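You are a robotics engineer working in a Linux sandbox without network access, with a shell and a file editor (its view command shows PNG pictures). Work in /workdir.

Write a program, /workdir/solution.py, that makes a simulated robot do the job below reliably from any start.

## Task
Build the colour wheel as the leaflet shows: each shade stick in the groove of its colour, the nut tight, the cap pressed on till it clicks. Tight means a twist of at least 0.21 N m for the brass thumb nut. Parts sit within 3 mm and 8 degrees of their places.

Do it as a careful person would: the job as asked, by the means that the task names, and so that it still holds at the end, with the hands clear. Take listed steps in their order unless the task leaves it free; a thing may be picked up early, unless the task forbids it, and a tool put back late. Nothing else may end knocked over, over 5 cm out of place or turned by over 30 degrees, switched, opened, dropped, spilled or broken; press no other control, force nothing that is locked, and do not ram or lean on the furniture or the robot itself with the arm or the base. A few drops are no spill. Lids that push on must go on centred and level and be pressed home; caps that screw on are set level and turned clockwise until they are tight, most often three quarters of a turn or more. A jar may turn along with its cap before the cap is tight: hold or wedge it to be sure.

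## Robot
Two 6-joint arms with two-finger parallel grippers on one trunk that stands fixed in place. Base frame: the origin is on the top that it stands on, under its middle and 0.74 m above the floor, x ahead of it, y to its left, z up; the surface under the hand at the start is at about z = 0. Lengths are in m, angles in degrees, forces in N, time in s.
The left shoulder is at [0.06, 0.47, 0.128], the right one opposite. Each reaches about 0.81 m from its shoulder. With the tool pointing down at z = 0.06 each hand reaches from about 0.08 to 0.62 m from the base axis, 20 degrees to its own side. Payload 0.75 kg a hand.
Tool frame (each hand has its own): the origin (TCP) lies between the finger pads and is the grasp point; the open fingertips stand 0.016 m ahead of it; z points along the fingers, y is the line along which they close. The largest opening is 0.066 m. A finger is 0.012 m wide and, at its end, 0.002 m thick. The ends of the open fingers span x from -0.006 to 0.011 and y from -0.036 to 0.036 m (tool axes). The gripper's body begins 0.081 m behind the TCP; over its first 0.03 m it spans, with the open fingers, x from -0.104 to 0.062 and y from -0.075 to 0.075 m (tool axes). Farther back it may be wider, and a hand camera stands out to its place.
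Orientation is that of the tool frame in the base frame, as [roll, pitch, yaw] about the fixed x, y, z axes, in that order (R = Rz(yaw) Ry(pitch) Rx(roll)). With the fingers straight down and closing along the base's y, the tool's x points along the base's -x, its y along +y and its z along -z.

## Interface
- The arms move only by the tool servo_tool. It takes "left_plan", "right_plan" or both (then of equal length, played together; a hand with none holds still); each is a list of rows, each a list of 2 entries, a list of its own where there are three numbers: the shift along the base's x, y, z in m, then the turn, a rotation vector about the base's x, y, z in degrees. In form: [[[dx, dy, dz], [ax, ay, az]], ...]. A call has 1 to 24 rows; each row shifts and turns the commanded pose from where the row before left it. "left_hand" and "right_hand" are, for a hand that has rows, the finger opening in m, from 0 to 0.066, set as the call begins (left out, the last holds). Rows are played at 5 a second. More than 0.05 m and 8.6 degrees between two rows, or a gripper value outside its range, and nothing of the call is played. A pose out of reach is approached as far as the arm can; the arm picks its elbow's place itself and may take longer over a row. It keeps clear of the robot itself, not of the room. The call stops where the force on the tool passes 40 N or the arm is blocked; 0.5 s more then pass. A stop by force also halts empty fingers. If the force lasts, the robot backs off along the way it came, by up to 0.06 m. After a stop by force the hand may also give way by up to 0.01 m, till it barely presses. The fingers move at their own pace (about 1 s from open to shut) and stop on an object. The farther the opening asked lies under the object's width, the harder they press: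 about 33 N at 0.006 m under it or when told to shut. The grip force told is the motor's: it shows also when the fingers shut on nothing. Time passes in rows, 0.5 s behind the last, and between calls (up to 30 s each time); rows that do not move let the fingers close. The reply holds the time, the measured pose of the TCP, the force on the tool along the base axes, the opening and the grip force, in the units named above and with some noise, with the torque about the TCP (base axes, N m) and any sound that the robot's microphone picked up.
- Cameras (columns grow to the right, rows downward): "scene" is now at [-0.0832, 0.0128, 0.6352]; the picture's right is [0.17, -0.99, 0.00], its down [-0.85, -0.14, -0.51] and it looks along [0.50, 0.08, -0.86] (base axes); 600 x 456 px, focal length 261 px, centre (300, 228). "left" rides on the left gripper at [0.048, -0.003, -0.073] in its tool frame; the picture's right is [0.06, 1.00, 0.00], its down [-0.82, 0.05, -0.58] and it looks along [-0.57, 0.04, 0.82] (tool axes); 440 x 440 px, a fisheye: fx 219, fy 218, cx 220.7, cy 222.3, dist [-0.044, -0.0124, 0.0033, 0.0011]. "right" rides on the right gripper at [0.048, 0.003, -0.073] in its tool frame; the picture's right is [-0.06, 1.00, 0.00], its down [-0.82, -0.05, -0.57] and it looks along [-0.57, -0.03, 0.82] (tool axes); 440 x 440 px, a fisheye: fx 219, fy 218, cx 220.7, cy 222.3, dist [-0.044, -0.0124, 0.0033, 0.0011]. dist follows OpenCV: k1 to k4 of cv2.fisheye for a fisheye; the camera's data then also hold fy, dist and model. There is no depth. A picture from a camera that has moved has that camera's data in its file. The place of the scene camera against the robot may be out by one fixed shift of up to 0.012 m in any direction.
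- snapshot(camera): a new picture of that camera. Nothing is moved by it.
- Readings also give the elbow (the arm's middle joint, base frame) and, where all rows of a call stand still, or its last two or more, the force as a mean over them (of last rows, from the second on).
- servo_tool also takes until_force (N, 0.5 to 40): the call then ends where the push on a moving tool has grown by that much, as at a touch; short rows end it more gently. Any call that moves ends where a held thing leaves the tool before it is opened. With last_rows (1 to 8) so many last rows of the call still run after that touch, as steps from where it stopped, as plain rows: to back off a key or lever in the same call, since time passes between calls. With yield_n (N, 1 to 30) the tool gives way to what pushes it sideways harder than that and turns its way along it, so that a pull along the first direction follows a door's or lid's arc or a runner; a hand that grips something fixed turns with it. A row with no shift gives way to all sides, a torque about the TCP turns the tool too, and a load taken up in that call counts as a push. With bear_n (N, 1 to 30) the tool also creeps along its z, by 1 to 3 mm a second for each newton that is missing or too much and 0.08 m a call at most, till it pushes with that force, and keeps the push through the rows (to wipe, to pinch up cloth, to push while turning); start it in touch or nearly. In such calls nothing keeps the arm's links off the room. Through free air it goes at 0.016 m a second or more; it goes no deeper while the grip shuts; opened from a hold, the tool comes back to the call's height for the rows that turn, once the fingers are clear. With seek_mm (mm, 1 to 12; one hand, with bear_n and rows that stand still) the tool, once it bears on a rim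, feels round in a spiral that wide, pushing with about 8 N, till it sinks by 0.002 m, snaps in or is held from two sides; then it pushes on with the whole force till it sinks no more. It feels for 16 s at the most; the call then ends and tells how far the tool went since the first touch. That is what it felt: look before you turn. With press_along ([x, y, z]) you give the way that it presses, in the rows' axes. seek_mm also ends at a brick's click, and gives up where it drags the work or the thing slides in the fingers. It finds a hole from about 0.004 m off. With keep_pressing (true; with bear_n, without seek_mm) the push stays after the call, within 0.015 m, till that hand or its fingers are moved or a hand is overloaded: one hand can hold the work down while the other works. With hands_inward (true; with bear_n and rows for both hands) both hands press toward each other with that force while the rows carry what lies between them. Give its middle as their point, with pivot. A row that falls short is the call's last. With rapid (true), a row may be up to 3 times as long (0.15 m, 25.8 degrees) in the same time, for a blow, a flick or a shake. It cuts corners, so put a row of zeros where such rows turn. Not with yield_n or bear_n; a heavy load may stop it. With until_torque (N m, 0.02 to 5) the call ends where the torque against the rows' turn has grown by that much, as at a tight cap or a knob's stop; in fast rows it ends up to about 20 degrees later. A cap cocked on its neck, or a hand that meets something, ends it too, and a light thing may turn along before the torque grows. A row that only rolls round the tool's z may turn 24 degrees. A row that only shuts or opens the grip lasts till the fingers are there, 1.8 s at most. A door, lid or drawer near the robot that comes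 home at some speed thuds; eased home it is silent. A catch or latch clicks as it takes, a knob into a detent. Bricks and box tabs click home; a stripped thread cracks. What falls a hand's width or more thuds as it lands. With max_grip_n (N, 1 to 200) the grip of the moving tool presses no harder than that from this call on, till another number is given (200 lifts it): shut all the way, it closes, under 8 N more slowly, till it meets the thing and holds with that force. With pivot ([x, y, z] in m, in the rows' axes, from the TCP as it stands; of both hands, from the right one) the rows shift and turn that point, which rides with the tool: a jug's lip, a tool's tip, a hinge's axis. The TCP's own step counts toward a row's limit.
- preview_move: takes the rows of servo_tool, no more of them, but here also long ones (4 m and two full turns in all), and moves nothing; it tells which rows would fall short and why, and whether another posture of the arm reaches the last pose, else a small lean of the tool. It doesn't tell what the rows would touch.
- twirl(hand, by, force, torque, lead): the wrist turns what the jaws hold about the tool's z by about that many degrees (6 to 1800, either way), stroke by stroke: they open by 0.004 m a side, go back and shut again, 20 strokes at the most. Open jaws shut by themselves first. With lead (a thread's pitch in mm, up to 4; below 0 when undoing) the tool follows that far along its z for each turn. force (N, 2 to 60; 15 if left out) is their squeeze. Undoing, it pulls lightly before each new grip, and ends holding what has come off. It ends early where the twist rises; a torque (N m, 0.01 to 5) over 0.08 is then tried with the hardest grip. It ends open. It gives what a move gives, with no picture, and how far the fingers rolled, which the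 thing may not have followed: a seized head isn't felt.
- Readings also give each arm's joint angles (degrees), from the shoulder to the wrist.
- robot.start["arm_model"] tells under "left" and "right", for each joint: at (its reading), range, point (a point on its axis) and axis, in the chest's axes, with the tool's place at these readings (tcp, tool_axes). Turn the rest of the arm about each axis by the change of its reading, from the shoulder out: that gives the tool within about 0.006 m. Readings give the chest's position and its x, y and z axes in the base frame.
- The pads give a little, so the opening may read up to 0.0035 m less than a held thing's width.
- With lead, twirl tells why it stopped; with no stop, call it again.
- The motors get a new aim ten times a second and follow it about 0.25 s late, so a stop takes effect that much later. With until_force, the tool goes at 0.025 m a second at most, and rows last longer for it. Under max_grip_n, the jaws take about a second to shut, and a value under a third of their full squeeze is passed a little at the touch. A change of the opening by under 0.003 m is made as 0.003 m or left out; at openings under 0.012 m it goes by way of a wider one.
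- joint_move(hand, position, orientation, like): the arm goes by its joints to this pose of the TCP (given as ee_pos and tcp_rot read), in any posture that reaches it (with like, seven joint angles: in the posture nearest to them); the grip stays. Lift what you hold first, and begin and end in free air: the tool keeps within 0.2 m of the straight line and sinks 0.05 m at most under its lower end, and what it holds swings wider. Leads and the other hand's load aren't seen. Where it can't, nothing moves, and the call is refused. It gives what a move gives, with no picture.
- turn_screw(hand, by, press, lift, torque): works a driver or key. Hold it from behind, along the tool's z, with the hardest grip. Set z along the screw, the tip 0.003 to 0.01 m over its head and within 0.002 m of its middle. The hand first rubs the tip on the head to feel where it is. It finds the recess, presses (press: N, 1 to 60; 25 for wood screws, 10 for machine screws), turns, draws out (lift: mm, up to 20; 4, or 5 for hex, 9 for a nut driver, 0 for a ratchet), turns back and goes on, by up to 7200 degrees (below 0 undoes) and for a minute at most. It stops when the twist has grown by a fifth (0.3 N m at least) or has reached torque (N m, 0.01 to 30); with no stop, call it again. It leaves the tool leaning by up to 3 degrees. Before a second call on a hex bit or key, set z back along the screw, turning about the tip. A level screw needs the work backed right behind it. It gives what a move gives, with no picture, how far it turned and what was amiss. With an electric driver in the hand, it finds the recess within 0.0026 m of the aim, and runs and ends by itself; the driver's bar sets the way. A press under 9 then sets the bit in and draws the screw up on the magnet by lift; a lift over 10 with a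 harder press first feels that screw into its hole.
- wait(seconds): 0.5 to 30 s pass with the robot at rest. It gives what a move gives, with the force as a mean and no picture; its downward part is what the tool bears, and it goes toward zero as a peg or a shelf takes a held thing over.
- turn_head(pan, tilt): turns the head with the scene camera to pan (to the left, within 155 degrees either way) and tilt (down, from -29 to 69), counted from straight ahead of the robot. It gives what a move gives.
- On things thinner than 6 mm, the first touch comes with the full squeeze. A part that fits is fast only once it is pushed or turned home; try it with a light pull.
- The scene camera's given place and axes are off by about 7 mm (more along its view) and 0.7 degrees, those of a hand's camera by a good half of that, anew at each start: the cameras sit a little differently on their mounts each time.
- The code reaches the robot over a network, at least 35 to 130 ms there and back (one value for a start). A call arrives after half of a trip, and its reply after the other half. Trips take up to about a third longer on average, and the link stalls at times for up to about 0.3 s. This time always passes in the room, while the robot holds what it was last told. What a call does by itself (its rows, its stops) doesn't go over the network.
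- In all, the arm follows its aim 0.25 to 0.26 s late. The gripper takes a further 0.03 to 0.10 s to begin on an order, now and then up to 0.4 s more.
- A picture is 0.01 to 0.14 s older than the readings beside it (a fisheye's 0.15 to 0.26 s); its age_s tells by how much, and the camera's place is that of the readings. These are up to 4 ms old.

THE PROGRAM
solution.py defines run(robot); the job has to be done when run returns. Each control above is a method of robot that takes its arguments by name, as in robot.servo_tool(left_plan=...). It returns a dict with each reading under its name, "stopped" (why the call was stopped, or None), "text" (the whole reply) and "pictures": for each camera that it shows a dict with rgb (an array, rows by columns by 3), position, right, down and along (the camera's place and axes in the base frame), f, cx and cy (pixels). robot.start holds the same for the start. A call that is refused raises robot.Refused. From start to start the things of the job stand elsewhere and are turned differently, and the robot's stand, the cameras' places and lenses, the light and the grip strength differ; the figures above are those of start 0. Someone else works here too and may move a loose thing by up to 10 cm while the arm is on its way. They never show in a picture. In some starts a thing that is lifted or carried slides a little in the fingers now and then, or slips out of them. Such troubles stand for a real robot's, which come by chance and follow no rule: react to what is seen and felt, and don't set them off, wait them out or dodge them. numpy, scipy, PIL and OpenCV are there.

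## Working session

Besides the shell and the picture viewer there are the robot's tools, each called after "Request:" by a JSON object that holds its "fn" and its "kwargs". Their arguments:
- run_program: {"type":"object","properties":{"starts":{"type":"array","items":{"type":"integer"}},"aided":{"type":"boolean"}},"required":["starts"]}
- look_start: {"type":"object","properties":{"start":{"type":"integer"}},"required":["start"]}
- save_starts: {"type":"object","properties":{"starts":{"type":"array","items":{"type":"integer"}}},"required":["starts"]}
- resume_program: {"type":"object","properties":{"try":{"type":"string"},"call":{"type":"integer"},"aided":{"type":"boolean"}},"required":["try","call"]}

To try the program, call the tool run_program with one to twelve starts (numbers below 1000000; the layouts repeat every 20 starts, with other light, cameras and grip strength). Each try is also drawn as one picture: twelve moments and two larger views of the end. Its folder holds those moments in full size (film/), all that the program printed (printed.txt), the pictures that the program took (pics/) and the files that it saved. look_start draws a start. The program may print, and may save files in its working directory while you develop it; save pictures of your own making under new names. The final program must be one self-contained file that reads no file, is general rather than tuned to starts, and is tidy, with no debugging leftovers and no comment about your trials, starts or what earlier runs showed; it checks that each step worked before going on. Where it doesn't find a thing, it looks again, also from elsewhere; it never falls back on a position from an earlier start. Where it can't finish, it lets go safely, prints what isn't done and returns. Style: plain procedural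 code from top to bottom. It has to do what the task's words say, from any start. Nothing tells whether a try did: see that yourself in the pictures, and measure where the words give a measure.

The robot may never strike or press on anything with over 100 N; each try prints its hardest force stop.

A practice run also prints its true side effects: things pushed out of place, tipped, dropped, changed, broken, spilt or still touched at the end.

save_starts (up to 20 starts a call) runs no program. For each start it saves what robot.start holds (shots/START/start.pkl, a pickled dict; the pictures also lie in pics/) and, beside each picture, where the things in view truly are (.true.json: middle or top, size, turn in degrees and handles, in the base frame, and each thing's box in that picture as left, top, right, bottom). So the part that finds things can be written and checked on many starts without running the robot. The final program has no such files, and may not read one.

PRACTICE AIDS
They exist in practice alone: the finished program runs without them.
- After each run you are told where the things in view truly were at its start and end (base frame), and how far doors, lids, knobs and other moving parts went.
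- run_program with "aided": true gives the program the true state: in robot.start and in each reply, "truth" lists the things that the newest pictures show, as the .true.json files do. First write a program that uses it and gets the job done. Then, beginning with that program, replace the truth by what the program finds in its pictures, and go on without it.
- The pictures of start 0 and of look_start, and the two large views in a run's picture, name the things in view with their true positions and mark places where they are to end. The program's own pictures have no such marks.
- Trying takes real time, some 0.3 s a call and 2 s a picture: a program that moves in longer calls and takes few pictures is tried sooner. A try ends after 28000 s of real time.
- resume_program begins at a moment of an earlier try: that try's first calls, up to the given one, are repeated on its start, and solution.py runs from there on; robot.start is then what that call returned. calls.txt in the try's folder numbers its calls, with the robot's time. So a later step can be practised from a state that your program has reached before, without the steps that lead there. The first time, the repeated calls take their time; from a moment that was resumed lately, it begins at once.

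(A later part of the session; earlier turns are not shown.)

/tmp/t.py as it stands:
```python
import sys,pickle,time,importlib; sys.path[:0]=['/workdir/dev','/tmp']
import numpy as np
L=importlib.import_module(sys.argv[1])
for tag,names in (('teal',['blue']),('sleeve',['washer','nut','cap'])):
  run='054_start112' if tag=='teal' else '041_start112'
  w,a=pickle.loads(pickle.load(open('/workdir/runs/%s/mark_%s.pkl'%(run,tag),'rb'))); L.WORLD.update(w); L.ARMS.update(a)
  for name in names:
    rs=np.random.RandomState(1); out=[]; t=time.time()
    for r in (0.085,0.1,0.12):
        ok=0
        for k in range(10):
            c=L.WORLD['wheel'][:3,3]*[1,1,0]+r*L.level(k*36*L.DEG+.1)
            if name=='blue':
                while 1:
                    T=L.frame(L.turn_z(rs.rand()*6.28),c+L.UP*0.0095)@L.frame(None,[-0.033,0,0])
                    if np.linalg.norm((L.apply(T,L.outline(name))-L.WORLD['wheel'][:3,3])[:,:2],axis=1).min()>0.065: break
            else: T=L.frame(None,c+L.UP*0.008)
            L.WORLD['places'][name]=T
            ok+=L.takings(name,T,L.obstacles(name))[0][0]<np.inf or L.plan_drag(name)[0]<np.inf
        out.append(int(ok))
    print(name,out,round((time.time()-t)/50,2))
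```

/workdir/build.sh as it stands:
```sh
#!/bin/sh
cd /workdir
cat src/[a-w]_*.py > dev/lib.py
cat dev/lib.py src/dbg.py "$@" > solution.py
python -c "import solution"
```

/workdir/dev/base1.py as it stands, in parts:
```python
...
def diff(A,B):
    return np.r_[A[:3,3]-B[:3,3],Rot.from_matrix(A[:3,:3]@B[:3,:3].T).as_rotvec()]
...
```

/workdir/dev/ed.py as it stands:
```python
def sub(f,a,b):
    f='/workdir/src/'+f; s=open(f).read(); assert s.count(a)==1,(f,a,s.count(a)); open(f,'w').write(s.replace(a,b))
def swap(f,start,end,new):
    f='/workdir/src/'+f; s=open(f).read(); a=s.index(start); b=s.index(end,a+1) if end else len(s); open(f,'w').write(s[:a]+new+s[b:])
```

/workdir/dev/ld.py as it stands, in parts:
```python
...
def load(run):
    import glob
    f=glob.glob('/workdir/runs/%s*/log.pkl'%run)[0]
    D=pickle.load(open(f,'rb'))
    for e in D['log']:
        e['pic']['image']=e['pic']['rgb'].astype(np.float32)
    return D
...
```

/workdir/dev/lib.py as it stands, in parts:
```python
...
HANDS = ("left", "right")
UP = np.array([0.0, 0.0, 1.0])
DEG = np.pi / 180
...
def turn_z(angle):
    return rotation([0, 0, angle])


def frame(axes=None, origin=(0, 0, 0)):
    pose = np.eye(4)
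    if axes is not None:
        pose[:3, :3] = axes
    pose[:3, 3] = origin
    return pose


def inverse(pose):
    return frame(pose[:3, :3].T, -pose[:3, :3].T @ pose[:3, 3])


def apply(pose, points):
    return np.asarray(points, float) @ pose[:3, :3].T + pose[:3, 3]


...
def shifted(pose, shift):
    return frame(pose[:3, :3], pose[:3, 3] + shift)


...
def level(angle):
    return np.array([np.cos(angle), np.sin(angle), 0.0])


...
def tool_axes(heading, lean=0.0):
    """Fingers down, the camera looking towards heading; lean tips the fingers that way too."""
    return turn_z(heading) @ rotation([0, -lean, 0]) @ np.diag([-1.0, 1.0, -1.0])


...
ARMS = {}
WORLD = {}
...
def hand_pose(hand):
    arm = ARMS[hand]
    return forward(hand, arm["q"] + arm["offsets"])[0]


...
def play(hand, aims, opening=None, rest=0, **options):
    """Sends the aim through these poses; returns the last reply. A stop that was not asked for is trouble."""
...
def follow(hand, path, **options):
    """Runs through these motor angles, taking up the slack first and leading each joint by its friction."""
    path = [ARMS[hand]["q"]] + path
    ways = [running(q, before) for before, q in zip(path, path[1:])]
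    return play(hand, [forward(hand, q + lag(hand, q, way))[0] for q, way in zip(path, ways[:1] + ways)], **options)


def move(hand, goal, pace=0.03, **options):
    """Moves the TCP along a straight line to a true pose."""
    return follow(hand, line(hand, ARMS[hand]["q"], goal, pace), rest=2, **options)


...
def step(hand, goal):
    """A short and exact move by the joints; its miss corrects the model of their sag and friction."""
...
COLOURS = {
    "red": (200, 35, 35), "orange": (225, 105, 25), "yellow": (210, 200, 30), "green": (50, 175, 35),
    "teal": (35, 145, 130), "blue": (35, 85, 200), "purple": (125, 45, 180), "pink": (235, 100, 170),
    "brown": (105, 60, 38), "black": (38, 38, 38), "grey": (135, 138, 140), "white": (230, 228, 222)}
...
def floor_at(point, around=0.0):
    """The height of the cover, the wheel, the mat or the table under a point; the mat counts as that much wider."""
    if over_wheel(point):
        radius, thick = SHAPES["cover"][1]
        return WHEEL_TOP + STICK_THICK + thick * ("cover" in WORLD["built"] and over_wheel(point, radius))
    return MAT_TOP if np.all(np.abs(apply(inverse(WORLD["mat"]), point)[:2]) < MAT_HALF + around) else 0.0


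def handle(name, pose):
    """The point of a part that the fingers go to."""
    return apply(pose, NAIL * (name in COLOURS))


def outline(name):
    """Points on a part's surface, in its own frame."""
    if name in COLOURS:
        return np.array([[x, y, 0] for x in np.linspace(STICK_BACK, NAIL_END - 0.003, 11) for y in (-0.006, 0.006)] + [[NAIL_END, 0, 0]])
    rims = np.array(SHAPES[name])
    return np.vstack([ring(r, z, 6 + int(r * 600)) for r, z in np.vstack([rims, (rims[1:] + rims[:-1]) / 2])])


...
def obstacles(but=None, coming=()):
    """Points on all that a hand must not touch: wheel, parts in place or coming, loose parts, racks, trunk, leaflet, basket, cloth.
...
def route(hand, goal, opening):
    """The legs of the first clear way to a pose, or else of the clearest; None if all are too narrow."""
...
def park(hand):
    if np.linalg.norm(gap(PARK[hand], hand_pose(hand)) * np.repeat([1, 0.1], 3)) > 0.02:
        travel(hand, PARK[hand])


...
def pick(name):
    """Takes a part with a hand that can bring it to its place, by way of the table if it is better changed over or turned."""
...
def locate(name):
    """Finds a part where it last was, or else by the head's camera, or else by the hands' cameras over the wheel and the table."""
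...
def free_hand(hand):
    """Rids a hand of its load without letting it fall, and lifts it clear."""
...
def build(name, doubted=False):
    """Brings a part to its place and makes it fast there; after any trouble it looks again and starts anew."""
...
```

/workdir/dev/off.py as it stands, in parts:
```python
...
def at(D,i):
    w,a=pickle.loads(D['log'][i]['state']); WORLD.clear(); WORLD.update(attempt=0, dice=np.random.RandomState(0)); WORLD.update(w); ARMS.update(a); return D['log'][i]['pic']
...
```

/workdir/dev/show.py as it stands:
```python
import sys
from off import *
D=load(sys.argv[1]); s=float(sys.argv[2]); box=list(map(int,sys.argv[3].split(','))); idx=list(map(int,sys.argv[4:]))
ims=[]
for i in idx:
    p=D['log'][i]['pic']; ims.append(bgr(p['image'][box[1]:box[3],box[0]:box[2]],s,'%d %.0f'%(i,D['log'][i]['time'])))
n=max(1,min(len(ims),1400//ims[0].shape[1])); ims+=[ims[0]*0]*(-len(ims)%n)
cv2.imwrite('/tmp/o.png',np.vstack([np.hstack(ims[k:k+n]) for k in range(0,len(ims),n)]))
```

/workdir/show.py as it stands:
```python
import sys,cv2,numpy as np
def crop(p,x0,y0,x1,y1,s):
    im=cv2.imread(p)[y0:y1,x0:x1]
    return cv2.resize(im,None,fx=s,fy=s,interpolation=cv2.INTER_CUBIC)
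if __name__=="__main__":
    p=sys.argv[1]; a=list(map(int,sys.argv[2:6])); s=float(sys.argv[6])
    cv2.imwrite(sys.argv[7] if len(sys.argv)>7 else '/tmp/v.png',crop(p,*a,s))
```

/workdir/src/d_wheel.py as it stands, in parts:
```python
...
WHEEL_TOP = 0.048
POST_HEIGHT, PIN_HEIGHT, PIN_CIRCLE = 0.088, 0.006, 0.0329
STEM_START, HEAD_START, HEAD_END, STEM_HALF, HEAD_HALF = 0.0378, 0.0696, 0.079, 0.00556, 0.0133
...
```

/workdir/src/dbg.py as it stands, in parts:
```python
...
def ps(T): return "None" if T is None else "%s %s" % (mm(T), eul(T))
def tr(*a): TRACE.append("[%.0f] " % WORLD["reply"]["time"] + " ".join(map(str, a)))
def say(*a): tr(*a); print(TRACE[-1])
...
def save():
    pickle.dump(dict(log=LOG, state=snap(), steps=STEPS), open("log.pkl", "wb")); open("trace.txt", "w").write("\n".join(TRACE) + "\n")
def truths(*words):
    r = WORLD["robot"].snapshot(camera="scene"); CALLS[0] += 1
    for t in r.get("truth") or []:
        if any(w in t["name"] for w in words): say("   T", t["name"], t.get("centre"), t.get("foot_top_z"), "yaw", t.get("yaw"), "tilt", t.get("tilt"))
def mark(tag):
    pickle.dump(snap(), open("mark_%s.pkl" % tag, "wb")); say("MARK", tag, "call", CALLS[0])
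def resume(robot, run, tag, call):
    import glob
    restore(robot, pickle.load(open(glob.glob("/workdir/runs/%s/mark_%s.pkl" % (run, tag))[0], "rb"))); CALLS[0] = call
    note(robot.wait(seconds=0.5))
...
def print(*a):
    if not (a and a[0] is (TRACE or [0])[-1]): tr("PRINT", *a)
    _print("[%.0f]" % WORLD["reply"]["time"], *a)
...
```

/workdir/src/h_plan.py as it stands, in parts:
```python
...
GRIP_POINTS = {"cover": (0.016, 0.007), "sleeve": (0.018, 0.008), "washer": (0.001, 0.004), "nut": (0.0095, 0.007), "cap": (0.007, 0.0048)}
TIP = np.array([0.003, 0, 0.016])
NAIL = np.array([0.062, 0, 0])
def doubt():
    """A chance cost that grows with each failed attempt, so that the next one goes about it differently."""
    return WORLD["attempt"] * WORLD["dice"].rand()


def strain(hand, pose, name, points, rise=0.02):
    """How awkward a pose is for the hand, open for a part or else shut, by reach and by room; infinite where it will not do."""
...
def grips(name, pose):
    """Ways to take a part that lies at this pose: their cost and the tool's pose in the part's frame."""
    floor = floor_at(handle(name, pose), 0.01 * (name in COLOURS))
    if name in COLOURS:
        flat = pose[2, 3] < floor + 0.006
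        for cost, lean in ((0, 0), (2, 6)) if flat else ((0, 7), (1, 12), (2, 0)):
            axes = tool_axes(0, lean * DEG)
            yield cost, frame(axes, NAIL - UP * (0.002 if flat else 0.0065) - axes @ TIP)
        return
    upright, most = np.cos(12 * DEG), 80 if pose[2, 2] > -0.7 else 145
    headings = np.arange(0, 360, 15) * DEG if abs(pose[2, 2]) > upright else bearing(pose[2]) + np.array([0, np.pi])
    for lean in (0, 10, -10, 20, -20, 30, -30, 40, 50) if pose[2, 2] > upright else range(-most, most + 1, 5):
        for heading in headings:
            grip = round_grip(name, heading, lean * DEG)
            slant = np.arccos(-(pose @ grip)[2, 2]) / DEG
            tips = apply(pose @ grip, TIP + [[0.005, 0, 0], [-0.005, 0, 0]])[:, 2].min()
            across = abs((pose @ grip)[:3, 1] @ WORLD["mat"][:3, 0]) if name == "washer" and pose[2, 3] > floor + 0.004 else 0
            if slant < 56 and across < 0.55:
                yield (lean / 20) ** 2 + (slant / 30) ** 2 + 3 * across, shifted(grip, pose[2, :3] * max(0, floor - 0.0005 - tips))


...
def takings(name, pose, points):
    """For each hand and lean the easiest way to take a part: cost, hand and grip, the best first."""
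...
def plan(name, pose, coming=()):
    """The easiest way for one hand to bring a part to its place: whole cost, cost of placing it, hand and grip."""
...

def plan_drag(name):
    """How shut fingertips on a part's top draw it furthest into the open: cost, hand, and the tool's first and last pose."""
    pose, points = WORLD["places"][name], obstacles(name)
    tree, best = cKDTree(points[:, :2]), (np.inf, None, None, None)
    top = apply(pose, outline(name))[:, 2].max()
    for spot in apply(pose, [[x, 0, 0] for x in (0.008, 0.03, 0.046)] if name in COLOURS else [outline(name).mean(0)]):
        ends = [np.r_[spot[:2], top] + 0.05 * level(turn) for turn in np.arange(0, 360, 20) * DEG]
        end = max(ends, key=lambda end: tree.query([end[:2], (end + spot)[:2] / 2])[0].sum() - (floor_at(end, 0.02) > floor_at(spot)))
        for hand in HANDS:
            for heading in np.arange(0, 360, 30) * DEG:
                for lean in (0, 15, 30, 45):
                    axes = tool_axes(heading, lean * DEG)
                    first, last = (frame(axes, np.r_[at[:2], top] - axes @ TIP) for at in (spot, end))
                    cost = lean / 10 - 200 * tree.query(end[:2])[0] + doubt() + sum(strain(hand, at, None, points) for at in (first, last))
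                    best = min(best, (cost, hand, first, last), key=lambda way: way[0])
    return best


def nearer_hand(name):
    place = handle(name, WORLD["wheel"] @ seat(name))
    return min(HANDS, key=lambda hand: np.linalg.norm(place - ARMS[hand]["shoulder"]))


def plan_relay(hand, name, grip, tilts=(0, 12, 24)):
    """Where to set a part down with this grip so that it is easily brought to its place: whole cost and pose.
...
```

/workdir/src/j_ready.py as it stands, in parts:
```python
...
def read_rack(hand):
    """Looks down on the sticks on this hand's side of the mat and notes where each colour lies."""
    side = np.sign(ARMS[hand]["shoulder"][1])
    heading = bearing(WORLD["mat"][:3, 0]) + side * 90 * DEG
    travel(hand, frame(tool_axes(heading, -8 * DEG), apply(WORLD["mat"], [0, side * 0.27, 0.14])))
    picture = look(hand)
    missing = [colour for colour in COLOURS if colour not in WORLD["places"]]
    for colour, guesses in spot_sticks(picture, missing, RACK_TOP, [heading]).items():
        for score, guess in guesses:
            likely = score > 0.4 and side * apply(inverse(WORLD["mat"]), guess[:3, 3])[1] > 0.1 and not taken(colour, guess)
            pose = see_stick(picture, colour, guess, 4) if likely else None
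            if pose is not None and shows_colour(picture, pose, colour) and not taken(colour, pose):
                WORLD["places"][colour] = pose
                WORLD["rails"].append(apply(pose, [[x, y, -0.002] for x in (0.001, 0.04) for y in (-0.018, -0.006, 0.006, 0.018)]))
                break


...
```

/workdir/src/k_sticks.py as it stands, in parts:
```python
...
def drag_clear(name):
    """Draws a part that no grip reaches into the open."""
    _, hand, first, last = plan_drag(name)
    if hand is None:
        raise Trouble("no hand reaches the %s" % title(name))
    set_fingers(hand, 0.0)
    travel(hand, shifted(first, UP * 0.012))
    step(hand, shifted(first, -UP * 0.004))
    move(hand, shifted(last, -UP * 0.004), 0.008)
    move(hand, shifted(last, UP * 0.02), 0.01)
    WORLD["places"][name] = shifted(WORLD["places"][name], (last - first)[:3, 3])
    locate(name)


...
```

Request:
{"fn": "resume_program", "kwargs": {"try": "054_start112", "call": 252}}

```text
start 112: the program ran to its end; ended at 486 s after 69 calls; force stops 0; side effects: none; picture: runs/055_start112/film.png
truly, at the start (base frame, m): wheel stand middle [0.37, 0.007, 0.071], turned -90.0 degrees; red shade stick middle [0.392, 0.258, 0.019], turned 90.0 degrees; orange shade stick middle [0.436, -0.221, 0.019], turned -90.0 degrees; yellow shade stick middle [0.26, 0.258, 0.019], turned 90.0 degrees; green shade stick middle [0.304, -0.221, 0.019], turned -90.0 degrees; teal shade stick middle [0.48, 0.258, 0.019], turned 90.0 degrees; blue shade stick middle [0.348, -0.221, 0.019], turned -90.0 degrees; purple shade stick middle [0.304, 0.258, 0.019], turned 90.0 degrees; pink shade stick middle [0.48, -0.221, 0.019], turned -90.0 degrees; brown shade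 stick middle [0.26, -0.221, 0.019], turned -90.0 degrees; black shade stick middle [0.436, 0.258, 0.019], turned 90.0 degrees; grey shade stick middle [0.392, -0.221, 0.019], turned -90.0 degrees; white shade stick middle [0.348, 0.258, 0.019], turned 90.0 degrees; black wheel cover middle [0.44, 0.154, 0.019], turned -90.0 degrees; pink grip sleeve middle [0.501, -0.026, 0.026], turned -149.0 degrees; wide washer middle [0.37, -0.131, 0.017], turned -90.0 degrees
truly, at the end (base frame, m): wheel stand middle [0.37, 0.007, 0.071], turned -90.0 degrees; red shade stick middle [0.436, 0.007, 0.048], turned 0.0 degrees; orange shade stick middle [0.427, -0.026, 0.048], turned -30.0 degrees; yellow shade stick middle [0.404, -0.05, 0.048], turned -59.0 degrees; green shade stick middle [0.371, -0.06, 0.048], turned -90.0 degrees; teal shade stick middle [0.337, -0.051, 0.048], turned -120.0 degrees; blue shade stick middle [0.313, -0.027, 0.048], turned -150.0 degrees; purple shade stick middle [0.304, 0.258, 0.019], turned 90.0 degrees; pink shade stick middle [0.48, -0.221, 0.019], turned -90.0 degrees; brown shade stick middle [0.26, -0.221, 0.019], turned -90.0 degrees; black shade stick middle [0.436, 0.258, 0.019], turned 90.0 degrees; grey shade stick middle [0.392, -0.221, 0.019], turned -90.0 degrees; white shade stick middle [0.348, 0.258, 0.019], turned 90.0 degrees; black wheel cover middle [0.44, 0.154, 0.019], turned -90.0 degrees; pink grip sleeve middle [0.501, -0.026, 0.026], turned -149.0 degrees; wide washer middle [0.37, -0.131, 0.017], turned -90.0 degrees
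```

```bash
cd /workdir && grep -vE "look |PLAN" runs/055_start112/trace.txt | cut -c1-160 | sed -n 1,45p
```

```text
[369]   travel right [ 240. -340.  230.] [180.   0. 180.] err [ 1.1  1.4 -0.2] [0.1 0.  0.1] F [6.7 4.6 3.3]
[374]   travel right [336.4 -22.1 106.5] [-180.     0.  -149.8] err [ 0.2 -0.4 -1.2] [-0.2  0.1 -0. ] F [ -8.8 -15.6  -3.5]
[374]    wheel [0.2 0.2 0.3] [ 0.2  0.  -0. ] 203
[374]    see blue None at None
[374]    misplaced blue [inf inf inf inf]
[378]   travel right [ 240. -340.  230.] [180.   0. 180.] err [ 1.3 -0.9 -1. ] [ 0.1  0.1 -0.1] F [6.2 7.2 3.4]
[387]   travel left [299.2  72.1  89.4] [180.    0.  120.9] err [ 0.7 -0.2  0.2] [0.2 0.  0. ] F [-5.2 10.6 -1.6]
[387]    see blue [-2.  -3.4  2.2] [-0.6 -1.1  6. ] at [318.3 105.3  11.7] [  -0.6   -1.1 -138. ]
[387]   INSPECT blue [318.7 101.4   9.5] [   0.    0. -144.] True
[398]    fingers 0.0 0.0 4.2
[402]   travel left [286.7  76.1  39.7] [ 180.    0. -150.] err [-1.7 -0.9 -1.1] [ 0.4  0.3 -0.1] F [ 1.4 -2.4  4. ]
[404]    step err [-1.3 -0.  -6.7] [ 0.6  0.3 -0.2] F [-1.5  5.7 13.2]
[414]   travel left [256.   84.7  62.2] [180.    0.  116.8] err [-0.1 -0.1 -1.4] [0.3 0.2 0.1] F [ 0.9 -1.6  4.3]
[414]    see blue None at None
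[414]    see blue None at None
[414]    see blue None at None
[414]    see blue None at None
[414]    see blue None at None
[414]    see blue None at None
[414]    see blue None at None
[414]   INSPECT blue [271.3 122.4  11.7] [   0.    0. -138.] False
[425]   travel left [240. 340. 230.] [180.   0. 180.] err [-1.5 -0.7 -2.9] [0.2 0.1 0.1] F [-0.5 -1.3 -6.3]
[435]   travel left [291.   70.   99.9] [180.    0.  119.9] err [ 0.6 -1.1 -0.7] [0.2 0.1 0.2] F [-5.7 11.1 -2.6]
[435]    see blue [-8.3 -0.6 -7.9] [-0.6 -0.2  6.4] at [317.1 104.8  12.1] [  -0.6   -0.2 -137.6]
[435]   INSPECT blue [310.7  99.4  20. ] [   0.    0. -144.] True
[448]   travel left [269.1  61.   61.1] [180.    0.   42.4] err [-1.6 -1.2 -1.4] [0.5 0.2 0. ] F [ 0.8 -2.5  3.9]
[448]    see blue [ 0.1 -0.3 -0.2] [-0.  -0.4  0.3] at [316.9 104.9  11.9] [  -0.    -0.4 -137.3]
[450]    step err [-0.7 -0.  -0.2] [0.3 0.2 0.2] F [ 2.7 -3.4  4.3]
[450]    see blue [-0.1  0.1  0.2] [-0.1 -0.3  0. ] at [317.  104.9  12.1] [  -0.1   -0.3 -137.3]
[452]    step err [-0.5  0.2 -0.3] [ 0.3  0.1 -0.1] F [ 1.1 -3.7  4.4]
[453]    fingers 0.0 0.0121 16.6
[455]    see blue [-0.1 -0.   0.1] [-0.  -0.7  0.3] at [316.7 104.5  28.6] [  -0.1   -0.7 -137. ]
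[455]    held [64.9  0.8 13.4] [ 179.9    0.6 -179.9] in seat [ -36.3 -114.4  -22.1] [-0.1 -0.9 13.3]
[460]   travel left [285.2 -44.4  87.2] [179.9   1.1  29.8] err [-0.6  0.1  0.8] [0.1 0.1 0. ] F [-7.9 20.3 -3.9]
[460]    see blue [ 0.  0. -0.] [-0.1  0.1  0. ] at [342.4 -13.2  71.8] [   0.1   -1.7 -150.4]
[460]    held [64.9  0.8 13.4] [ 179.8    0.6 -179.9] in seat [-0.5  0.5 21.3] [ 0.1 -1.9 -0. ]
[460]    wheel [ 0.6 -1.7  0.1] [ 0.3  0.2 -0. ] 98
[462]    step err [-0.1 -1.   2.9] [-0.2 -0.   0. ] F [-4.5  9.3  0. ]
[464]    step err [-0.3  0.4 -2.3] [-0.   0.  -0.2] F [ 1.5 -5.7  1.3]
[465]    step err [-0.4 -0.1 -3.4] [-0.1  0.1 -0. ] F [  8.6 -21.2   0.9]
[467]    step err [-0.6  0.9 -4.3] [0.3 0.3 0. ] F [  7.5 -16.7   0.4]
[469]    step err [-0.2 -0.3  2.3] [ 0.1  0.1 -0.1] F [-4.5  9.8 -0.1]
[471]    step err [-0.3  0.3  1.8] [-0.3 -0.1  0. ] F [-8.  19.2 -2.4]
[473]    step err [ 0.2 -0.  -0.7] [ 0.  -0.  -0.1] F [ 1.8 -5.5 -3.5]
[473]    see blue [ 0.   0.1 -0.1] [-0.1 -0.1 -0.1] at [342.1 -14.6  59.8] [  -0.4   -1.9 -150.4]
```

```bash
cd /workdir/dev && python - <<'E'
from ed import *
sub('k_sticks.py','''    step(hand, shifted(first, -UP * 0.004))
    move(hand, shifted(last, -UP * 0.004), 0.008)
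    move(hand, shifted(last, UP * 0.02), 0.01)
    WORLD["places"][name] = shifted(WORLD["places"][name], (last - first)[:3, 3])
''','''    step(hand, shifted(first, -UP * 0.003))
    play(hand, [shifted(ARMS[hand]["aim"], (last - first)[:3, 3] * k / 8) for k in range(1, 9)], rest=2)
    move(hand, shifted(hand_pose(hand), UP * 0.02), 0.01)
    WORLD["places"][name] = shifted(WORLD["places"][name], (last - first)[:3, 3] / 2)
''')
E
cd /workdir && cat > src/x8.py <<'E'
def run(robot):
    try:
        resume(robot, "054_start112", "laid_blue", 252)
        locate("blue"); drag_clear("blue"); say("NOW", ps(WORLD["places"]["blue"]))
        locate("washer"); say("WAS", ps(WORLD["places"]["washer"]))
        locate("nut"); say("WAS", ps(WORLD["places"]["nut"])); drag_clear("nut"); say("NOW", ps(WORLD["places"]["nut"]))
        for hand in HANDS:
            free_hand(hand); park(hand)
    except Exception:
        traceback.print_exc()
    tr("END"); save()
E
./build.sh src/x8.py
```

```text
(no output)
```

Request:
{"fn": "resume_program", "kwargs": {"try": "054_start112", "call": 252}}

```text
start 112: the program ran to its end; ended at 453 s after 43 calls; force stops 0; side effects: none; picture: runs/056_start112/film.png
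truly, at the start (base frame, m): wheel stand middle [0.37, 0.007, 0.071], turned -90.0 degrees; red shade stick middle [0.392, 0.258, 0.019], turned 90.0 degrees; orange shade stick middle [0.436, -0.221, 0.019], turned -90.0 degrees; yellow shade stick middle [0.26, 0.258, 0.019], turned 90.0 degrees; green shade stick middle [0.304, -0.221, 0.019], turned -90.0 degrees; teal shade stick middle [0.48, 0.258, 0.019], turned 90.0 degrees; blue shade stick middle [0.348, -0.221, 0.019], turned -90.0 degrees; purple shade stick middle [0.304, 0.258, 0.019], turned 90.0 degrees; pink shade stick middle [0.48, -0.221, 0.019], turned -90.0 degrees; brown shade stick middle [0.26, -0.221, 0.019], turned -90.0 degrees; black shade stick middle [0.436, 0.258, 0.019], turned 90.0 degrees; grey shade stick middle [0.392, -0.221, 0.019], turned -90.0 degrees; white shade stick middle [0.348, 0.258, 0.019], turned 90.0 degrees; black wheel cover middle [0.44, 0.154, 0.019], turned -90.0 degrees; pink grip sleeve middle [0.501, -0.026, 0.026], turned -149.0 degrees; wide washer middle [0.37, -0.131, 0.017], turned -90.0 degrees
truly, at the end (base frame, m): wheel stand middle [0.37, 0.007, 0.071], turned -90.0 degrees; red shade stick middle [0.436, 0.007, 0.048], turned 0.0 degrees; orange shade stick middle [0.427, -0.026, 0.048], turned -30.0 degrees; yellow shade stick middle [0.404, -0.05, 0.048], turned -59.0 degrees; green shade stick middle [0.371, -0.06, 0.048], turned -90.0 degrees; teal shade stick middle [0.337, -0.051, 0.048], turned -120.0 degrees; blue shade stick middle [0.287, 0.088, 0.01], turned -137.0 degrees; purple shade stick middle [0.304, 0.258, 0.019], turned 90.0 degrees; pink shade stick middle [0.48, -0.221, 0.019], turned -90.0 degrees; brown shade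 stick middle [0.26, -0.221, 0.019], turned -90.0 degrees; black shade stick middle [0.436, 0.258, 0.019], turned 90.0 degrees; grey shade stick middle [0.392, -0.221, 0.019], turned -90.0 degrees; white shade stick middle [0.348, 0.258, 0.019], turned 90.0 degrees; black wheel cover middle [0.44, 0.154, 0.019], turned -90.0 degrees; pink grip sleeve middle [0.501, -0.026, 0.026], turned -149.0 degrees; brass thumb nut middle [0.244, 0.15, 0.016], turned -35.0 degrees
[401] [401] NOW [314.8 107.6  12.2] [   0.     0.  -137.7]
[415] [415] WAS [ 368.9 -135.3   16. ] [ 0.  0. -0.]
[424] [424] WAS [277.6 171.1  10.1] [ 0.  0. -0.]
[446] [446] NOW [247.2 146.7   9.5] [ 0.  0. -0.]
```

```bash
cd /workdir && grep -vE "PLAN" runs/056_start112/trace.txt | cut -c1-160 | sed -n 1,22p; ls runs/056_start112/film | tr '\n' ' '; cd dev; python show.py 056_start112 1.5 0,0,440,440 1 2
```

```text
[367]   travel right [ 240. -340.  230.] [180.   0. 180.] err [0.9 1.2 0.2] [ 0.3  0.2 -0. ] F [6.7 5.4 3.1]
[367] look 0 scene call 256
[376]   travel left [291.   70.   99.9] [180.    0.  119.9] err [-0.2  0.  -1.8] [ 0.1  0.3 -0.1] F [-5.3 12.  -2.1]
[376] look 1 left call 258
[376]    see blue [-9.5 -0.2 -8. ] [-0.6 -0.4  6.1] at [318.3 105.1  12. ] [  -0.6   -0.4 -137.9]
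[376]   INSPECT blue [310.7  99.4  20. ] [   0.    0. -144.] True
[385]    fingers 0.0 0.0 4.1
[390]   travel left [286.8  75.8  40. ] [ 180.    0. -150.] err [-1.1 -0.5 -0.5] [ 0.1  0.1 -0.1] F [ 1.9 -1.4  4.2]
[392]    step err [-0.5  0.5 -5.5] [0.2 0.2 0. ] F [ 0.8 -0.3 16. ]
[401]   travel left [286.3  83.3  62.4] [180.    0.  149.1] err [-0.5 -0.3 -1.2] [ 0.4  0.2 -0. ] F [ 2.5 -1.6  4.8]
[401] look 2 left call 269
[401]    see blue [-10.8  17.9   0.2] [-0.1  0.6  0.3] at [314.8 107.6  12.2] [  -0.1    0.6 -137.7]
[401]   INSPECT blue [294.8 113.7  12. ] [   0.     0.  -137.9] True
[401] NOW [314.8 107.6  12.2] [   0.     0.  -137.7]
[411]   travel left [240. 340. 230.] [180.   0. 180.] err [-1.9  2.1 -2.1] [ 0.4  0.6 -0.1] F [ 2.3 -2.4 -3. ]
[415]   travel right [ 396.6 -148.9   65. ] [180.    0.  166.6] err [ 0.2  0.3 -0. ] [0.2 0.1 0.2] F [1.4 1.7 4.6]
[415] look 3 right call 274
[415]    anyhow washer [ 368.9 -135.3   16. ] [ 0.  -0.1 -0. ] 1.0 True
[415]   INSPECT washer [ 374.5 -138.     8. ] [0. 0. 0.] True
[415] WAS [ 368.9 -135.3   16. ] [ 0.  0. -0.]
[420]   travel right [ 240. -340.  230.] [180.   0. 180.] err [0.1 2.8 0.9] [ 0.2 -0.   0.1] F [5.3 4.9 2.3]
[424]   travel left [268.  181.1  67.3] [180.   30.  125.6] err [-1.2 -0.7 -0.9] [ 0.3  0.2 -0.1] F [-0.1 -1.6  5.2]
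00_358s.png 01_358s.png 02_367s.png 03_367s.png 04_389s.png 05_389s.png 06_411s.png 07_411s.png 08_433s.png 09_433s.png 10_453s.png 11_453s.png 
```

View /tmp/o.png

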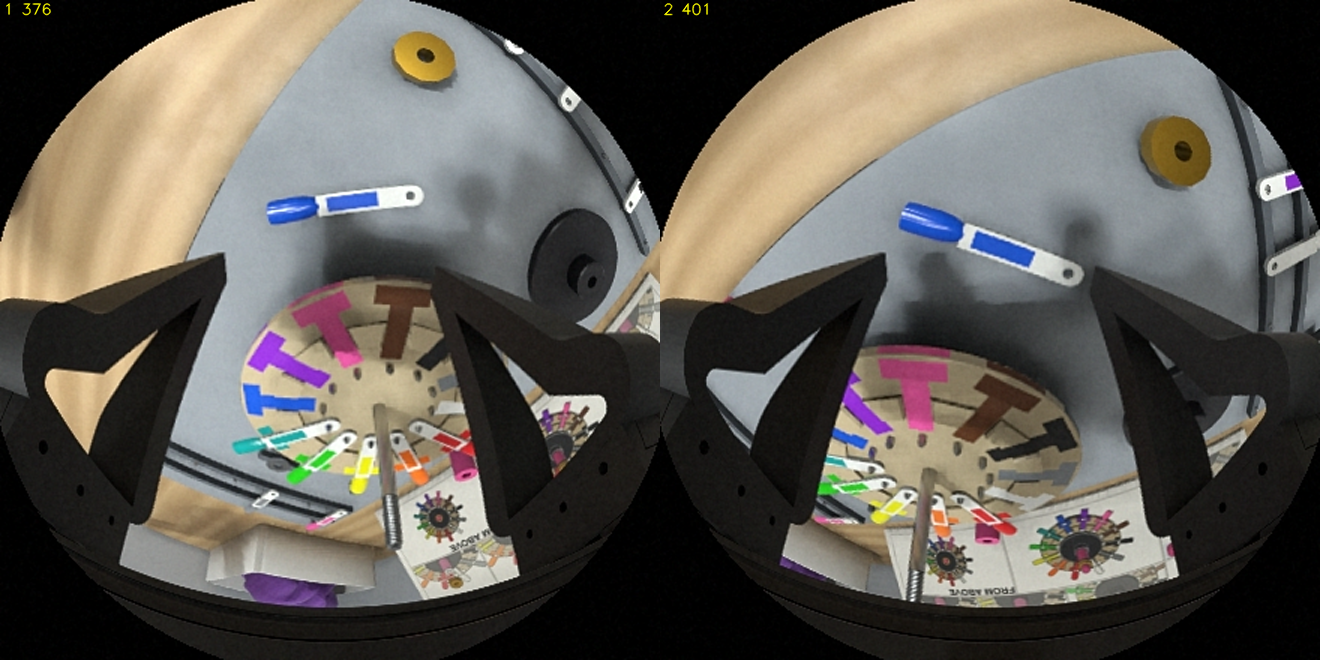

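```bash
cd /workdir/dev && python - <<'E'
from ed import *
swap('h_plan.py','def plan_drag','def nearer_hand','''def plan_drag(name):
    """How shut fingertips, behind a stick or in a round part's bore, draw it into the open: cost, hand, first and last pose."""
    pose, points = WORLD["places"][name], obstacles(name)
    tree, best = cKDTree(points[:, :2]), (np.inf, None, None, None)
    middle = apply(pose, outline(name).mean(0))
    if name in COLOURS:
        height = floor_at(middle) + 0.002
        strokes = [apply(pose, [[x, side * 0.013, 0], [x, -side * 0.035, 0]]) for x in (0.008, 0.033, 0.058) for side in (1, -1)]
    else:
        height = apply(pose, outline(name))[:, 2].max()
        strokes = [np.array([middle, middle + 0.05 * level(turn * DEG)]) for turn in range(0, 360, 30)]
    for stroke in strokes:
        gain = np.diff(tree.query(stroke[:, :2])[0])[0] - np.linalg.norm(stroke[0] - middle) / 3
        for hand in HANDS if gain > 0.01 and floor_at(stroke[1], 0.02) < height else ():
            for heading in np.arange(0, 360, 30) * DEG:
                for lean in (0, 15, 30, 45):
                    axes = tool_axes(heading, lean * DEG)
                    ends = [frame(axes, np.r_[at[:2], height] - axes @ TIP) for at in stroke]
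                    cost = lean / 10 - 200 * gain + doubt() + sum(strain(hand, at, None, points) for at in ends)
                    best = min(best, (cost, hand, *ends), key=lambda way: way[0])
    return best


''')
E
cd /workdir && sed -i '/locate("washer")/d; /locate("nut")/d' src/x8.py && ./build.sh src/x8.py && python /tmp/t.py lib
```

```text
blue [3, 5, 7] 0.17
washer [6, 9, 10] 0.51
nut [6, 9, 10] 0.5
cap [7, 8, 10] 0.54
```

Request:
{"fn": "resume_program", "kwargs": {"try": "054_start112", "call": 252}}

```text
start 112: the program ran to its end; ended at 414 s after 21 calls; force stops 0; side effects: none; picture: runs/057_start112/film.png
truly, at the start (base frame, m): wheel stand middle [0.37, 0.007, 0.071], turned -90.0 degrees; red shade stick middle [0.392, 0.258, 0.019], turned 90.0 degrees; orange shade stick middle [0.436, -0.221, 0.019], turned -90.0 degrees; yellow shade stick middle [0.26, 0.258, 0.019], turned 90.0 degrees; green shade stick middle [0.304, -0.221, 0.019], turned -90.0 degrees; teal shade stick middle [0.48, 0.258, 0.019], turned 90.0 degrees; blue shade stick middle [0.348, -0.221, 0.019], turned -90.0 degrees; purple shade stick middle [0.304, 0.258, 0.019], turned 90.0 degrees; pink shade stick middle [0.48, -0.221, 0.019], turned -90.0 degrees; brown shade stick middle [0.26, -0.221, 0.019], turned -90.0 degrees; black shade stick middle [0.436, 0.258, 0.019], turned 90.0 degrees; grey shade stick middle [0.392, -0.221, 0.019], turned -90.0 degrees; white shade stick middle [0.348, 0.258, 0.019], turned 90.0 degrees; black wheel cover middle [0.44, 0.154, 0.019], turned -90.0 degrees; pink grip sleeve middle [0.501, -0.026, 0.026], turned -149.0 degrees; wide washer middle [0.37, -0.131, 0.017], turned -90.0 degrees
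truly, at the end (base frame, m): wheel stand middle [0.37, 0.007, 0.071], turned -90.0 degrees; red shade stick middle [0.436, 0.007, 0.048], turned 0.0 degrees; orange shade stick middle [0.427, -0.026, 0.048], turned -30.0 degrees; yellow shade stick middle [0.404, -0.05, 0.048], turned -59.0 degrees; green shade stick middle [0.371, -0.059, 0.048], turned -90.0 degrees; teal shade stick middle [0.337, -0.051, 0.048], turned -120.0 degrees; blue shade stick middle [0.276, 0.105, 0.01], turned -173.0 degrees; purple shade stick middle [0.304, 0.258, 0.019], turned 90.0 degrees; pink shade stick middle [0.48, -0.221, 0.019], turned -90.0 degrees; brown shade stick middle [0.26, -0.221, 0.019], turned -90.0 degrees; black shade stick middle [0.436, 0.258, 0.019], turned 90.0 degrees; grey shade stick middle [0.392, -0.221, 0.019], turned -90.0 degrees; white shade stick middle [0.348, 0.258, 0.019], turned 90.0 degrees; black wheel cover middle [0.44, 0.154, 0.019], turned -90.0 degrees; pink grip sleeve middle [0.501, -0.026, 0.026], turned -149.0 degrees; wide washer middle [0.37, -0.131, 0.017], turned -90.0 degrees
[402] [402] NOW [311.7 104.6  12.1] [   0.     0.  -173.6]
```

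```bash
cd /workdir && cat > src/x8.py <<'E'
_seat_stick = seat_stick
SHIFTS = [(0.03, 0.01, 10), (0.07, 0.0, -20)]
def seat_stick(hand, hold):
    if SHIFTS and WORLD["attempt"] == 0:
        r, t, a = SHIFTS.pop(0); w = WORLD["wheel"]; g = (w @ hold)[:3, :3]
        WORLD["wheel"] = frame(turn_z(a * DEG) @ w[:3, :3], w[:3, 3] + (g @ [r, t, 0]) * [1, 1, 0]); say("SHIFTED", ps(WORLD["wheel"]))
    _seat_stick(hand, hold)
def run(robot):
    try:
        resume(robot, "041_start112", "green", 175)
        for name in ("teal", "blue", "purple"):
            build(name); say(name, ps(WORLD["wheel"]))
        for hand in HANDS:
            free_hand(hand); park(hand)
    except Exception:
        traceback.print_exc()
    tr("END"); save()
E
./build.sh src/x8.py; python -m pyflakes dev/lib.py 2>&1 | head; python - <<'E'
import re,ast
s=open('/workdir/dev/lib.py').read(); t=ast.parse(s)
names=[n.name for n in t.body if isinstance(n,(ast.FunctionDef,ast.ClassDef))]+[x.id for n in t.body if isinstance(n,ast.Assign) for tt in n.targets for x in ast.walk(tt) if isinstance(x,ast.Name)]
print([n for n in names if len(re.findall(r'\b%s\b'%n,s))<2], len(s.split('\n')), max(map(len,s.split('\n'))))
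E
```

```text
python3.13: No module named pyflakes
['PIN_HEIGHT'] 1893 151
```

Request:
{"fn": "resume_program", "kwargs": {"try": "041_start112", "call": 175}}

```text
start 112: the program ran to its end; ended at 590 s after 207 calls; force stops 0; side effects: none; picture: runs/058_start112/film.png
truly, at the start (base frame, m): wheel stand middle [0.37, 0.007, 0.071], turned -90.0 degrees; red shade stick middle [0.392, 0.258, 0.019], turned 90.0 degrees; orange shade stick middle [0.436, -0.221, 0.019], turned -90.0 degrees; yellow shade stick middle [0.26, 0.258, 0.019], turned 90.0 degrees; green shade stick middle [0.304, -0.221, 0.019], turned -90.0 degrees; teal shade stick middle [0.48, 0.258, 0.019], turned 90.0 degrees; blue shade stick middle [0.348, -0.221, 0.019], turned -90.0 degrees; purple shade stick middle [0.304, 0.258, 0.019], turned 90.0 degrees; pink shade stick middle [0.48, -0.221, 0.019], turned -90.0 degrees; brown shade stick middle [0.26, -0.221, 0.019], turned -90.0 degrees; black shade stick middle [0.436, 0.258, 0.019], turned 90.0 degrees; grey shade stick middle [0.392, -0.221, 0.019], turned -90.0 degrees; white shade stick middle [0.348, 0.258, 0.019], turned 90.0 degrees; black wheel cover middle [0.44, 0.154, 0.019], turned -90.0 degrees; pink grip sleeve middle [0.501, -0.026, 0.026], turned -149.0 degrees; wide washer middle [0.37, -0.131, 0.017], turned -90.0 degrees
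truly, at the end (base frame, m): wheel stand middle [0.37, 0.007, 0.071], turned -90.0 degrees; orange shade stick middle [0.427, -0.026, 0.048], turned -30.0 degrees; yellow shade stick middle [0.404, -0.05, 0.048], turned -60.0 degrees; green shade stick middle [0.371, -0.06, 0.048], turned -90.0 degrees; teal shade stick middle [0.338, -0.051, 0.048], turned -119.0 degrees; blue shade stick middle [0.312, -0.027, 0.048], turned -150.0 degrees; purple shade stick middle [0.286, 0.246, 0.019], turned 73.0 degrees; pink shade stick middle [0.48, -0.221, 0.019], turned -90.0 degrees; brown shade stick middle [0.26, -0.221, 0.019], turned -90.0 degrees; black shade stick middle [0.436, 0.258, 0.019], turned 90.0 degrees; grey shade stick middle [0.392, -0.221, 0.019], turned -90.0 degrees; white shade stick middle [0.348, 0.258, 0.019], turned 90.0 degrees; black wheel cover middle [0.44, 0.154, 0.019], turned -90.0 degrees; pink grip sleeve middle [0.501, -0.026, 0.026], turned -149.0 degrees; brass thumb nut middle [0.275, 0.175, 0.016], turned -35.0 degrees; pink end cap middle [0.239, -0.067, 0.017], turned 28.0 degrees
[253] [253] SHIFTED [364.3 -27.8  47.7] [-0.9 -1.   9.6]
[292] [292] teal [371.2   2.4  49. ] [ 0.  -0.3 -0.4]
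[309] [309] SHIFTED [310.4 -32.1  49. ] [  0.   -0.3 -20.4]
[319] Trouble with the blue stick: the wheel is not where it was.
[398] [398] blue [370.   5.  48.] [0. 0. 0.]
[421] Trouble with the purple stick: stopped in row 6 (left hand): the held thing left the tool.
[448] Trouble with the purple stick: no hand reaches the purple stick.
[474] Trouble with the purple stick: no hand reaches the purple stick.
[497] Trouble with the purple stick: no hand reaches the purple stick.
[520] Trouble with the purple stick: no hand reaches the purple stick.
[546] Trouble with the purple stick: no hand reaches the purple stick.
[566] Trouble with the purple stick: no hand reaches the purple stick.
[590] Trouble with the purple stick: no hand reaches the purple stick.
Traceback (most recent call last):
  File "solution.py", line 1998, in run
    build(name); say(name, ps(WORLD["wheel"]))
    ~~~~~^^^^^^
  File "solution.py", line 1913, in g
    r = f(*a, **k); after(r, *a, **k); return r
  File "solution.py", line 1864, in build
    raise Trouble("the %s could not be put in its place" % title(name))
<run_path>.Trouble: the purple stick could not be put in its place
```

```bash
cd /workdir && awk -F'[][]' '$2>=398 && $2<475' runs/058_start112/trace.txt | cut -c1-200
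```

```text
[398] look 21 right call 288
[398]    wheel [-0.6 -1.2  0.9] [ 0.1  0.5 -0.4] 123
[398]    wheel [-0.6 -1.2  0.7] [ 0.   0.7 -0.4] 123
[398]    see blue [ 0.1  0.2 -0.4] [-0.1  0.2  0.1] at [340.8 -12.7  50.2] [  -0.4   -0.2 -150.3]
[398]    misplaced blue [ 0.22 -0.42  0.19  0.09]
[398] BUILT blue call 288
[398] blue [370.   5.  48.] [0. 0. 0.]
[398] PLAN purple 0.9 0.9 left [63.   0.   9.7] [180.   7. 180.]
[406]   travel right [ 240. -340.  230.] [180.   0. 180.] err [ 0.1  0.7 -0.4] [ 0.1  0.1 -0.2] F [5.5 6.3 3.8]
[410]   travel left [304.  284.3  65.4] [178.7   5.9 -90.1] err [-0.6  0.2 -1.8] [ 0.  -0.1 -0.2] F [ 0.7 -0.5  5.1]
[410] look 22 left call 293
[410]    see purple [ 0.1 -0.8  0.7] [-0.1 -0.9 -0.2] at [304.6 221.2  22.6] [ 1.2  0.2 89.8]
[412]    step err [-0.9  1.  -1.2] [ 0.2  0.1 -0.2] F [ 1.7 -1.   4.5]
[412] look 23 left call 296
[412]    see purple [-0.1 -0.3  0.3] [ 0.1 -0.2 -0. ] at [304.9 221.2  22.9] [ 0.1 -0.2 89.8]
[414]    step err [-0.7  0.3 -0.8] [ 0.   0.1 -0.2] F [ 0.7 -1.4  4.7]
[416]    fingers 0.0 0.0121 16.4
[417] look 24 left call 301
[417]    see purple [-0.5  0.5 -0.2] [ 0.1 -0.3 -0.5] at [305.  219.1  40.1] [-0.2  0.  89.2]
[417]    held [64.   1.2  1.4] [-179.9   -6.8 -179.5] in seat [  32.1 -214.1   -9.4] [ -0.2   0.  -90.8]
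[421]    ! stopped in row 6 (left hand): the held thing left the tool; the commanded pose is now the measured one ['stopped in row 6 (left hand): the held thing left the tool; the commanded pose is no
[421] PRINT Trouble with the purple stick: stopped in row 6 (left hand): the held thing left the tool.
[422]    fingers 0.016 0.016 0.0
[428]   travel left [240. 340. 230.] [180.   0. 180.] err [-0.9  0.4 -1.6] [-0.   0.4 -0.2] F [-0.7 -1.3 -6.5]
[428] look 25 scene call 309
[434]   travel left [288.5  -4.6 100. ] [180.    0.   27.7] err [-0.1  0.   0.1] [-0.  -0.1  0. ] F [-4.2 10.2 -0.6]
[434] look 26 left call 311
[434]    wheel [ 0.3 -2.9  1.2] [ 0.3 -0.2 -0.5] 122
[434]    wheel [ 0.3 -3.   1.2] [ 0.5 -0.2 -0.5] 125
[434]    see purple None at None
[434]    misplaced purple [inf inf inf inf]
[439]   travel left [240. 340. 230.] [180.   0. 180.] err [ 0.3 -0.7 -1.2] [0.1 0.1 0. ] F [ 5.7 -5.1  3.6]
[439] look 27 scene call 313
[448]   travel left [294.4 233.3  60. ] [180.    0.  106.1] err [ 0.3  0.  -0.7] [ 0.  0. -0.] F [ 0.7 -1.5  3.3]
[448] look 28 left call 316
[448]    see purple [-8.8 -3.  12.9] [-0.3 -1.4  1. ] at [277.9 209.3  22.4] [-0.3 -1.4 73. ]
[448]   INSPECT purple [277.8 218.6   9.5] [ 0.  0. 72.] True
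[448] PRINT Trouble with the purple stick: no hand reaches the purple stick.
[459]   travel left [240. 340. 230.] [180.   0. 180.] err [-1.2 -0.3 -1.1] [0.2 0.  0. ] F [ 0.3 -1.4 -6.5]
[459] look 29 scene call 321
[467]   travel left [288.2  11.  100. ] [180.    0.  -32.4] err [0.5 0.5 0.2] [-0.  0.  0.] F [-6.1 14.6 -2.3]
[467] look 30 left call 324
[467]    wheel [-0.4  0.4  0.7] [0.6 0.2 0.1] 166
[467]    see purple None at None
[467]    misplaced purple [inf inf inf inf]
[474]   travel left [301.4 229.3  72.9] [180.    0.  134.9] err [-0.2 -0.4  0.5] [ 0.  -0.1  0.1] F [0.6 0.3 2.3]
[474] look 31 left call 327
[474]    see purple [ 0.2 -0.2 -0.1] [-0.6 -1.4 -0. ] at [278.2 209.4  22.3] [-0.6 -1.4 73. ]
[474]   INSPECT purple [277.9 209.3  22.4] [ 0.  0. 73.] True
[474] PRINT Trouble with the purple stick: no hand reaches the purple stick.
```

```bash
cd /workdir/dev && python - <<'E'
from ed import *
sub('d_wheel.py','POST_HEIGHT, PIN_HEIGHT, PIN_CIRCLE = 0.088, 0.006, 0.0329','POST_HEIGHT, PIN_CIRCLE = 0.088, 0.0329')
swap('h_plan.py','        flat = pose[2, 3] < floor + 0.006','    upright, most','''        flat = handle(name, pose)[2] < floor + 0.006
        for cost, lean, depth in FLAT_GRIPS if flat else RAISED_GRIPS:
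            for further, more in ((0, 0), (0.005, 5), (-0.005, 7)):
                axes = tool_axes(0, lean * DEG)
                yield cost + more, frame(axes, NAIL + [further, 0, -depth] - axes @ TIP)
        return
''')
sub('h_plan.py','''TIP = np.array''','''# Grips on the nail of a stick that lies flat or raised: cost, lean, and how far the fingertips reach below its face.
FLAT_GRIPS = ((0, 0, 0.002), (2, 6, 0.002))
RAISED_GRIPS = ((0, 7, 0.0065), (1, 12, 0.0065), (2, 0, 0.0065), (9, 0, 0.002), (11, 0, 0.0005))
TIP = np.array''')
sub('j_ready.py','[[x, y, -0.002] for x in','[[x, y, -0.005] for x in')
E
cd /workdir && cat > src/x8.py <<'E'
RS = np.random.RandomState(3)
def drop(name):
    if name not in WORLD["places"]: locate(name)
    hand, hold = pick(name)
    park(HANDS[1 - HANDS.index(hand)])
    legs = route(hand, shifted(WORLD["wheel"] @ hold @ inverse(ARMS[hand]["held"]), UP * 0.022), 0.012)
    if legs[0]: follow(hand, legs[0])
    k = RS.randint(1, max(2, len(legs[1]) - 2))
    follow(hand, legs[1][:k])
    say("DROP", name, k, len(legs[1]), ps(hand_pose(hand) @ ARMS[hand]["held"]))
    ARMS[hand].update(load=None, held=np.eye(4))
    follow(hand, legs[1][k:k + 4], opening=0.03, rest=2)
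def run(robot):
    resume(robot, RUN, "ready", CALL)
    for name in COLOURS:
        try:
            WORLD["attempt"] = 0
            drop(name); park("left"); park("right"); truths(name + " shade"); mark("drop_" + name)
            build(name, True); say("OK", name)
        except Trouble as t: say("FAILED", name, t); [free_hand(h) for h in HANDS]
        except Exception: traceback.print_exc(); break
    tr("END"); save()
E
grep READY runs/041_start116/trace.txt runs/041_start112/trace.txt; ./build.sh; cat > /tmp/t2.py <<'E'
import sys; sys.path.insert(0,'/workdir/dev')
from off import *
D=load('058_start112'); at(D,29); T=WORLD['places']['purple']
WORLD['rails']=[r-UP*0.003 for r in WORLD['rails']]
print([(round(c,1),h,(g[:3,3]*1e3).round(1)) for c,h,g in takings('purple',T,obstacles('purple'))], plan('purple',T)[:3])
for c,g in grips('purple',T): print(c, strain('left',T@g,'purple',obstacles('purple')))
E
cd dev; python /tmp/t2.py
```

```text
runs/041_start116/trace.txt:[84] READY call 51 [268.7  -0.3  48.9] [-0.  -0.3 -0.3] 17
runs/041_start112/trace.txt:[83] READY call 51 [370.4   3.1  49.2] [ 0.3 -0.3 -0.4] 17
[(np.float64(10.8), 'left', array([65.,  0., 14.]))] (np.float64(10.84989936417757), 1.3267487407074443, 'left')
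0 inf
5 inf
7 inf
1 inf
6 inf
8 inf
2 inf
7 inf
9 inf
9 0.23599709498471727
14 0.2117453311563447
16 0.23599709498471727
11 0.0
16 0.0
18 0.0
```

```bash
cd /workdir && cat >> src/x8.py <<'E'
RUN, CALL = "041_start116", 51
_resume = resume
def resume(*a):
    _resume(*a); WORLD["rails"] = [r - UP * 0.003 for r in WORLD["rails"]]
E
./build.sh src/x8.py
```

```text
(no output)
```

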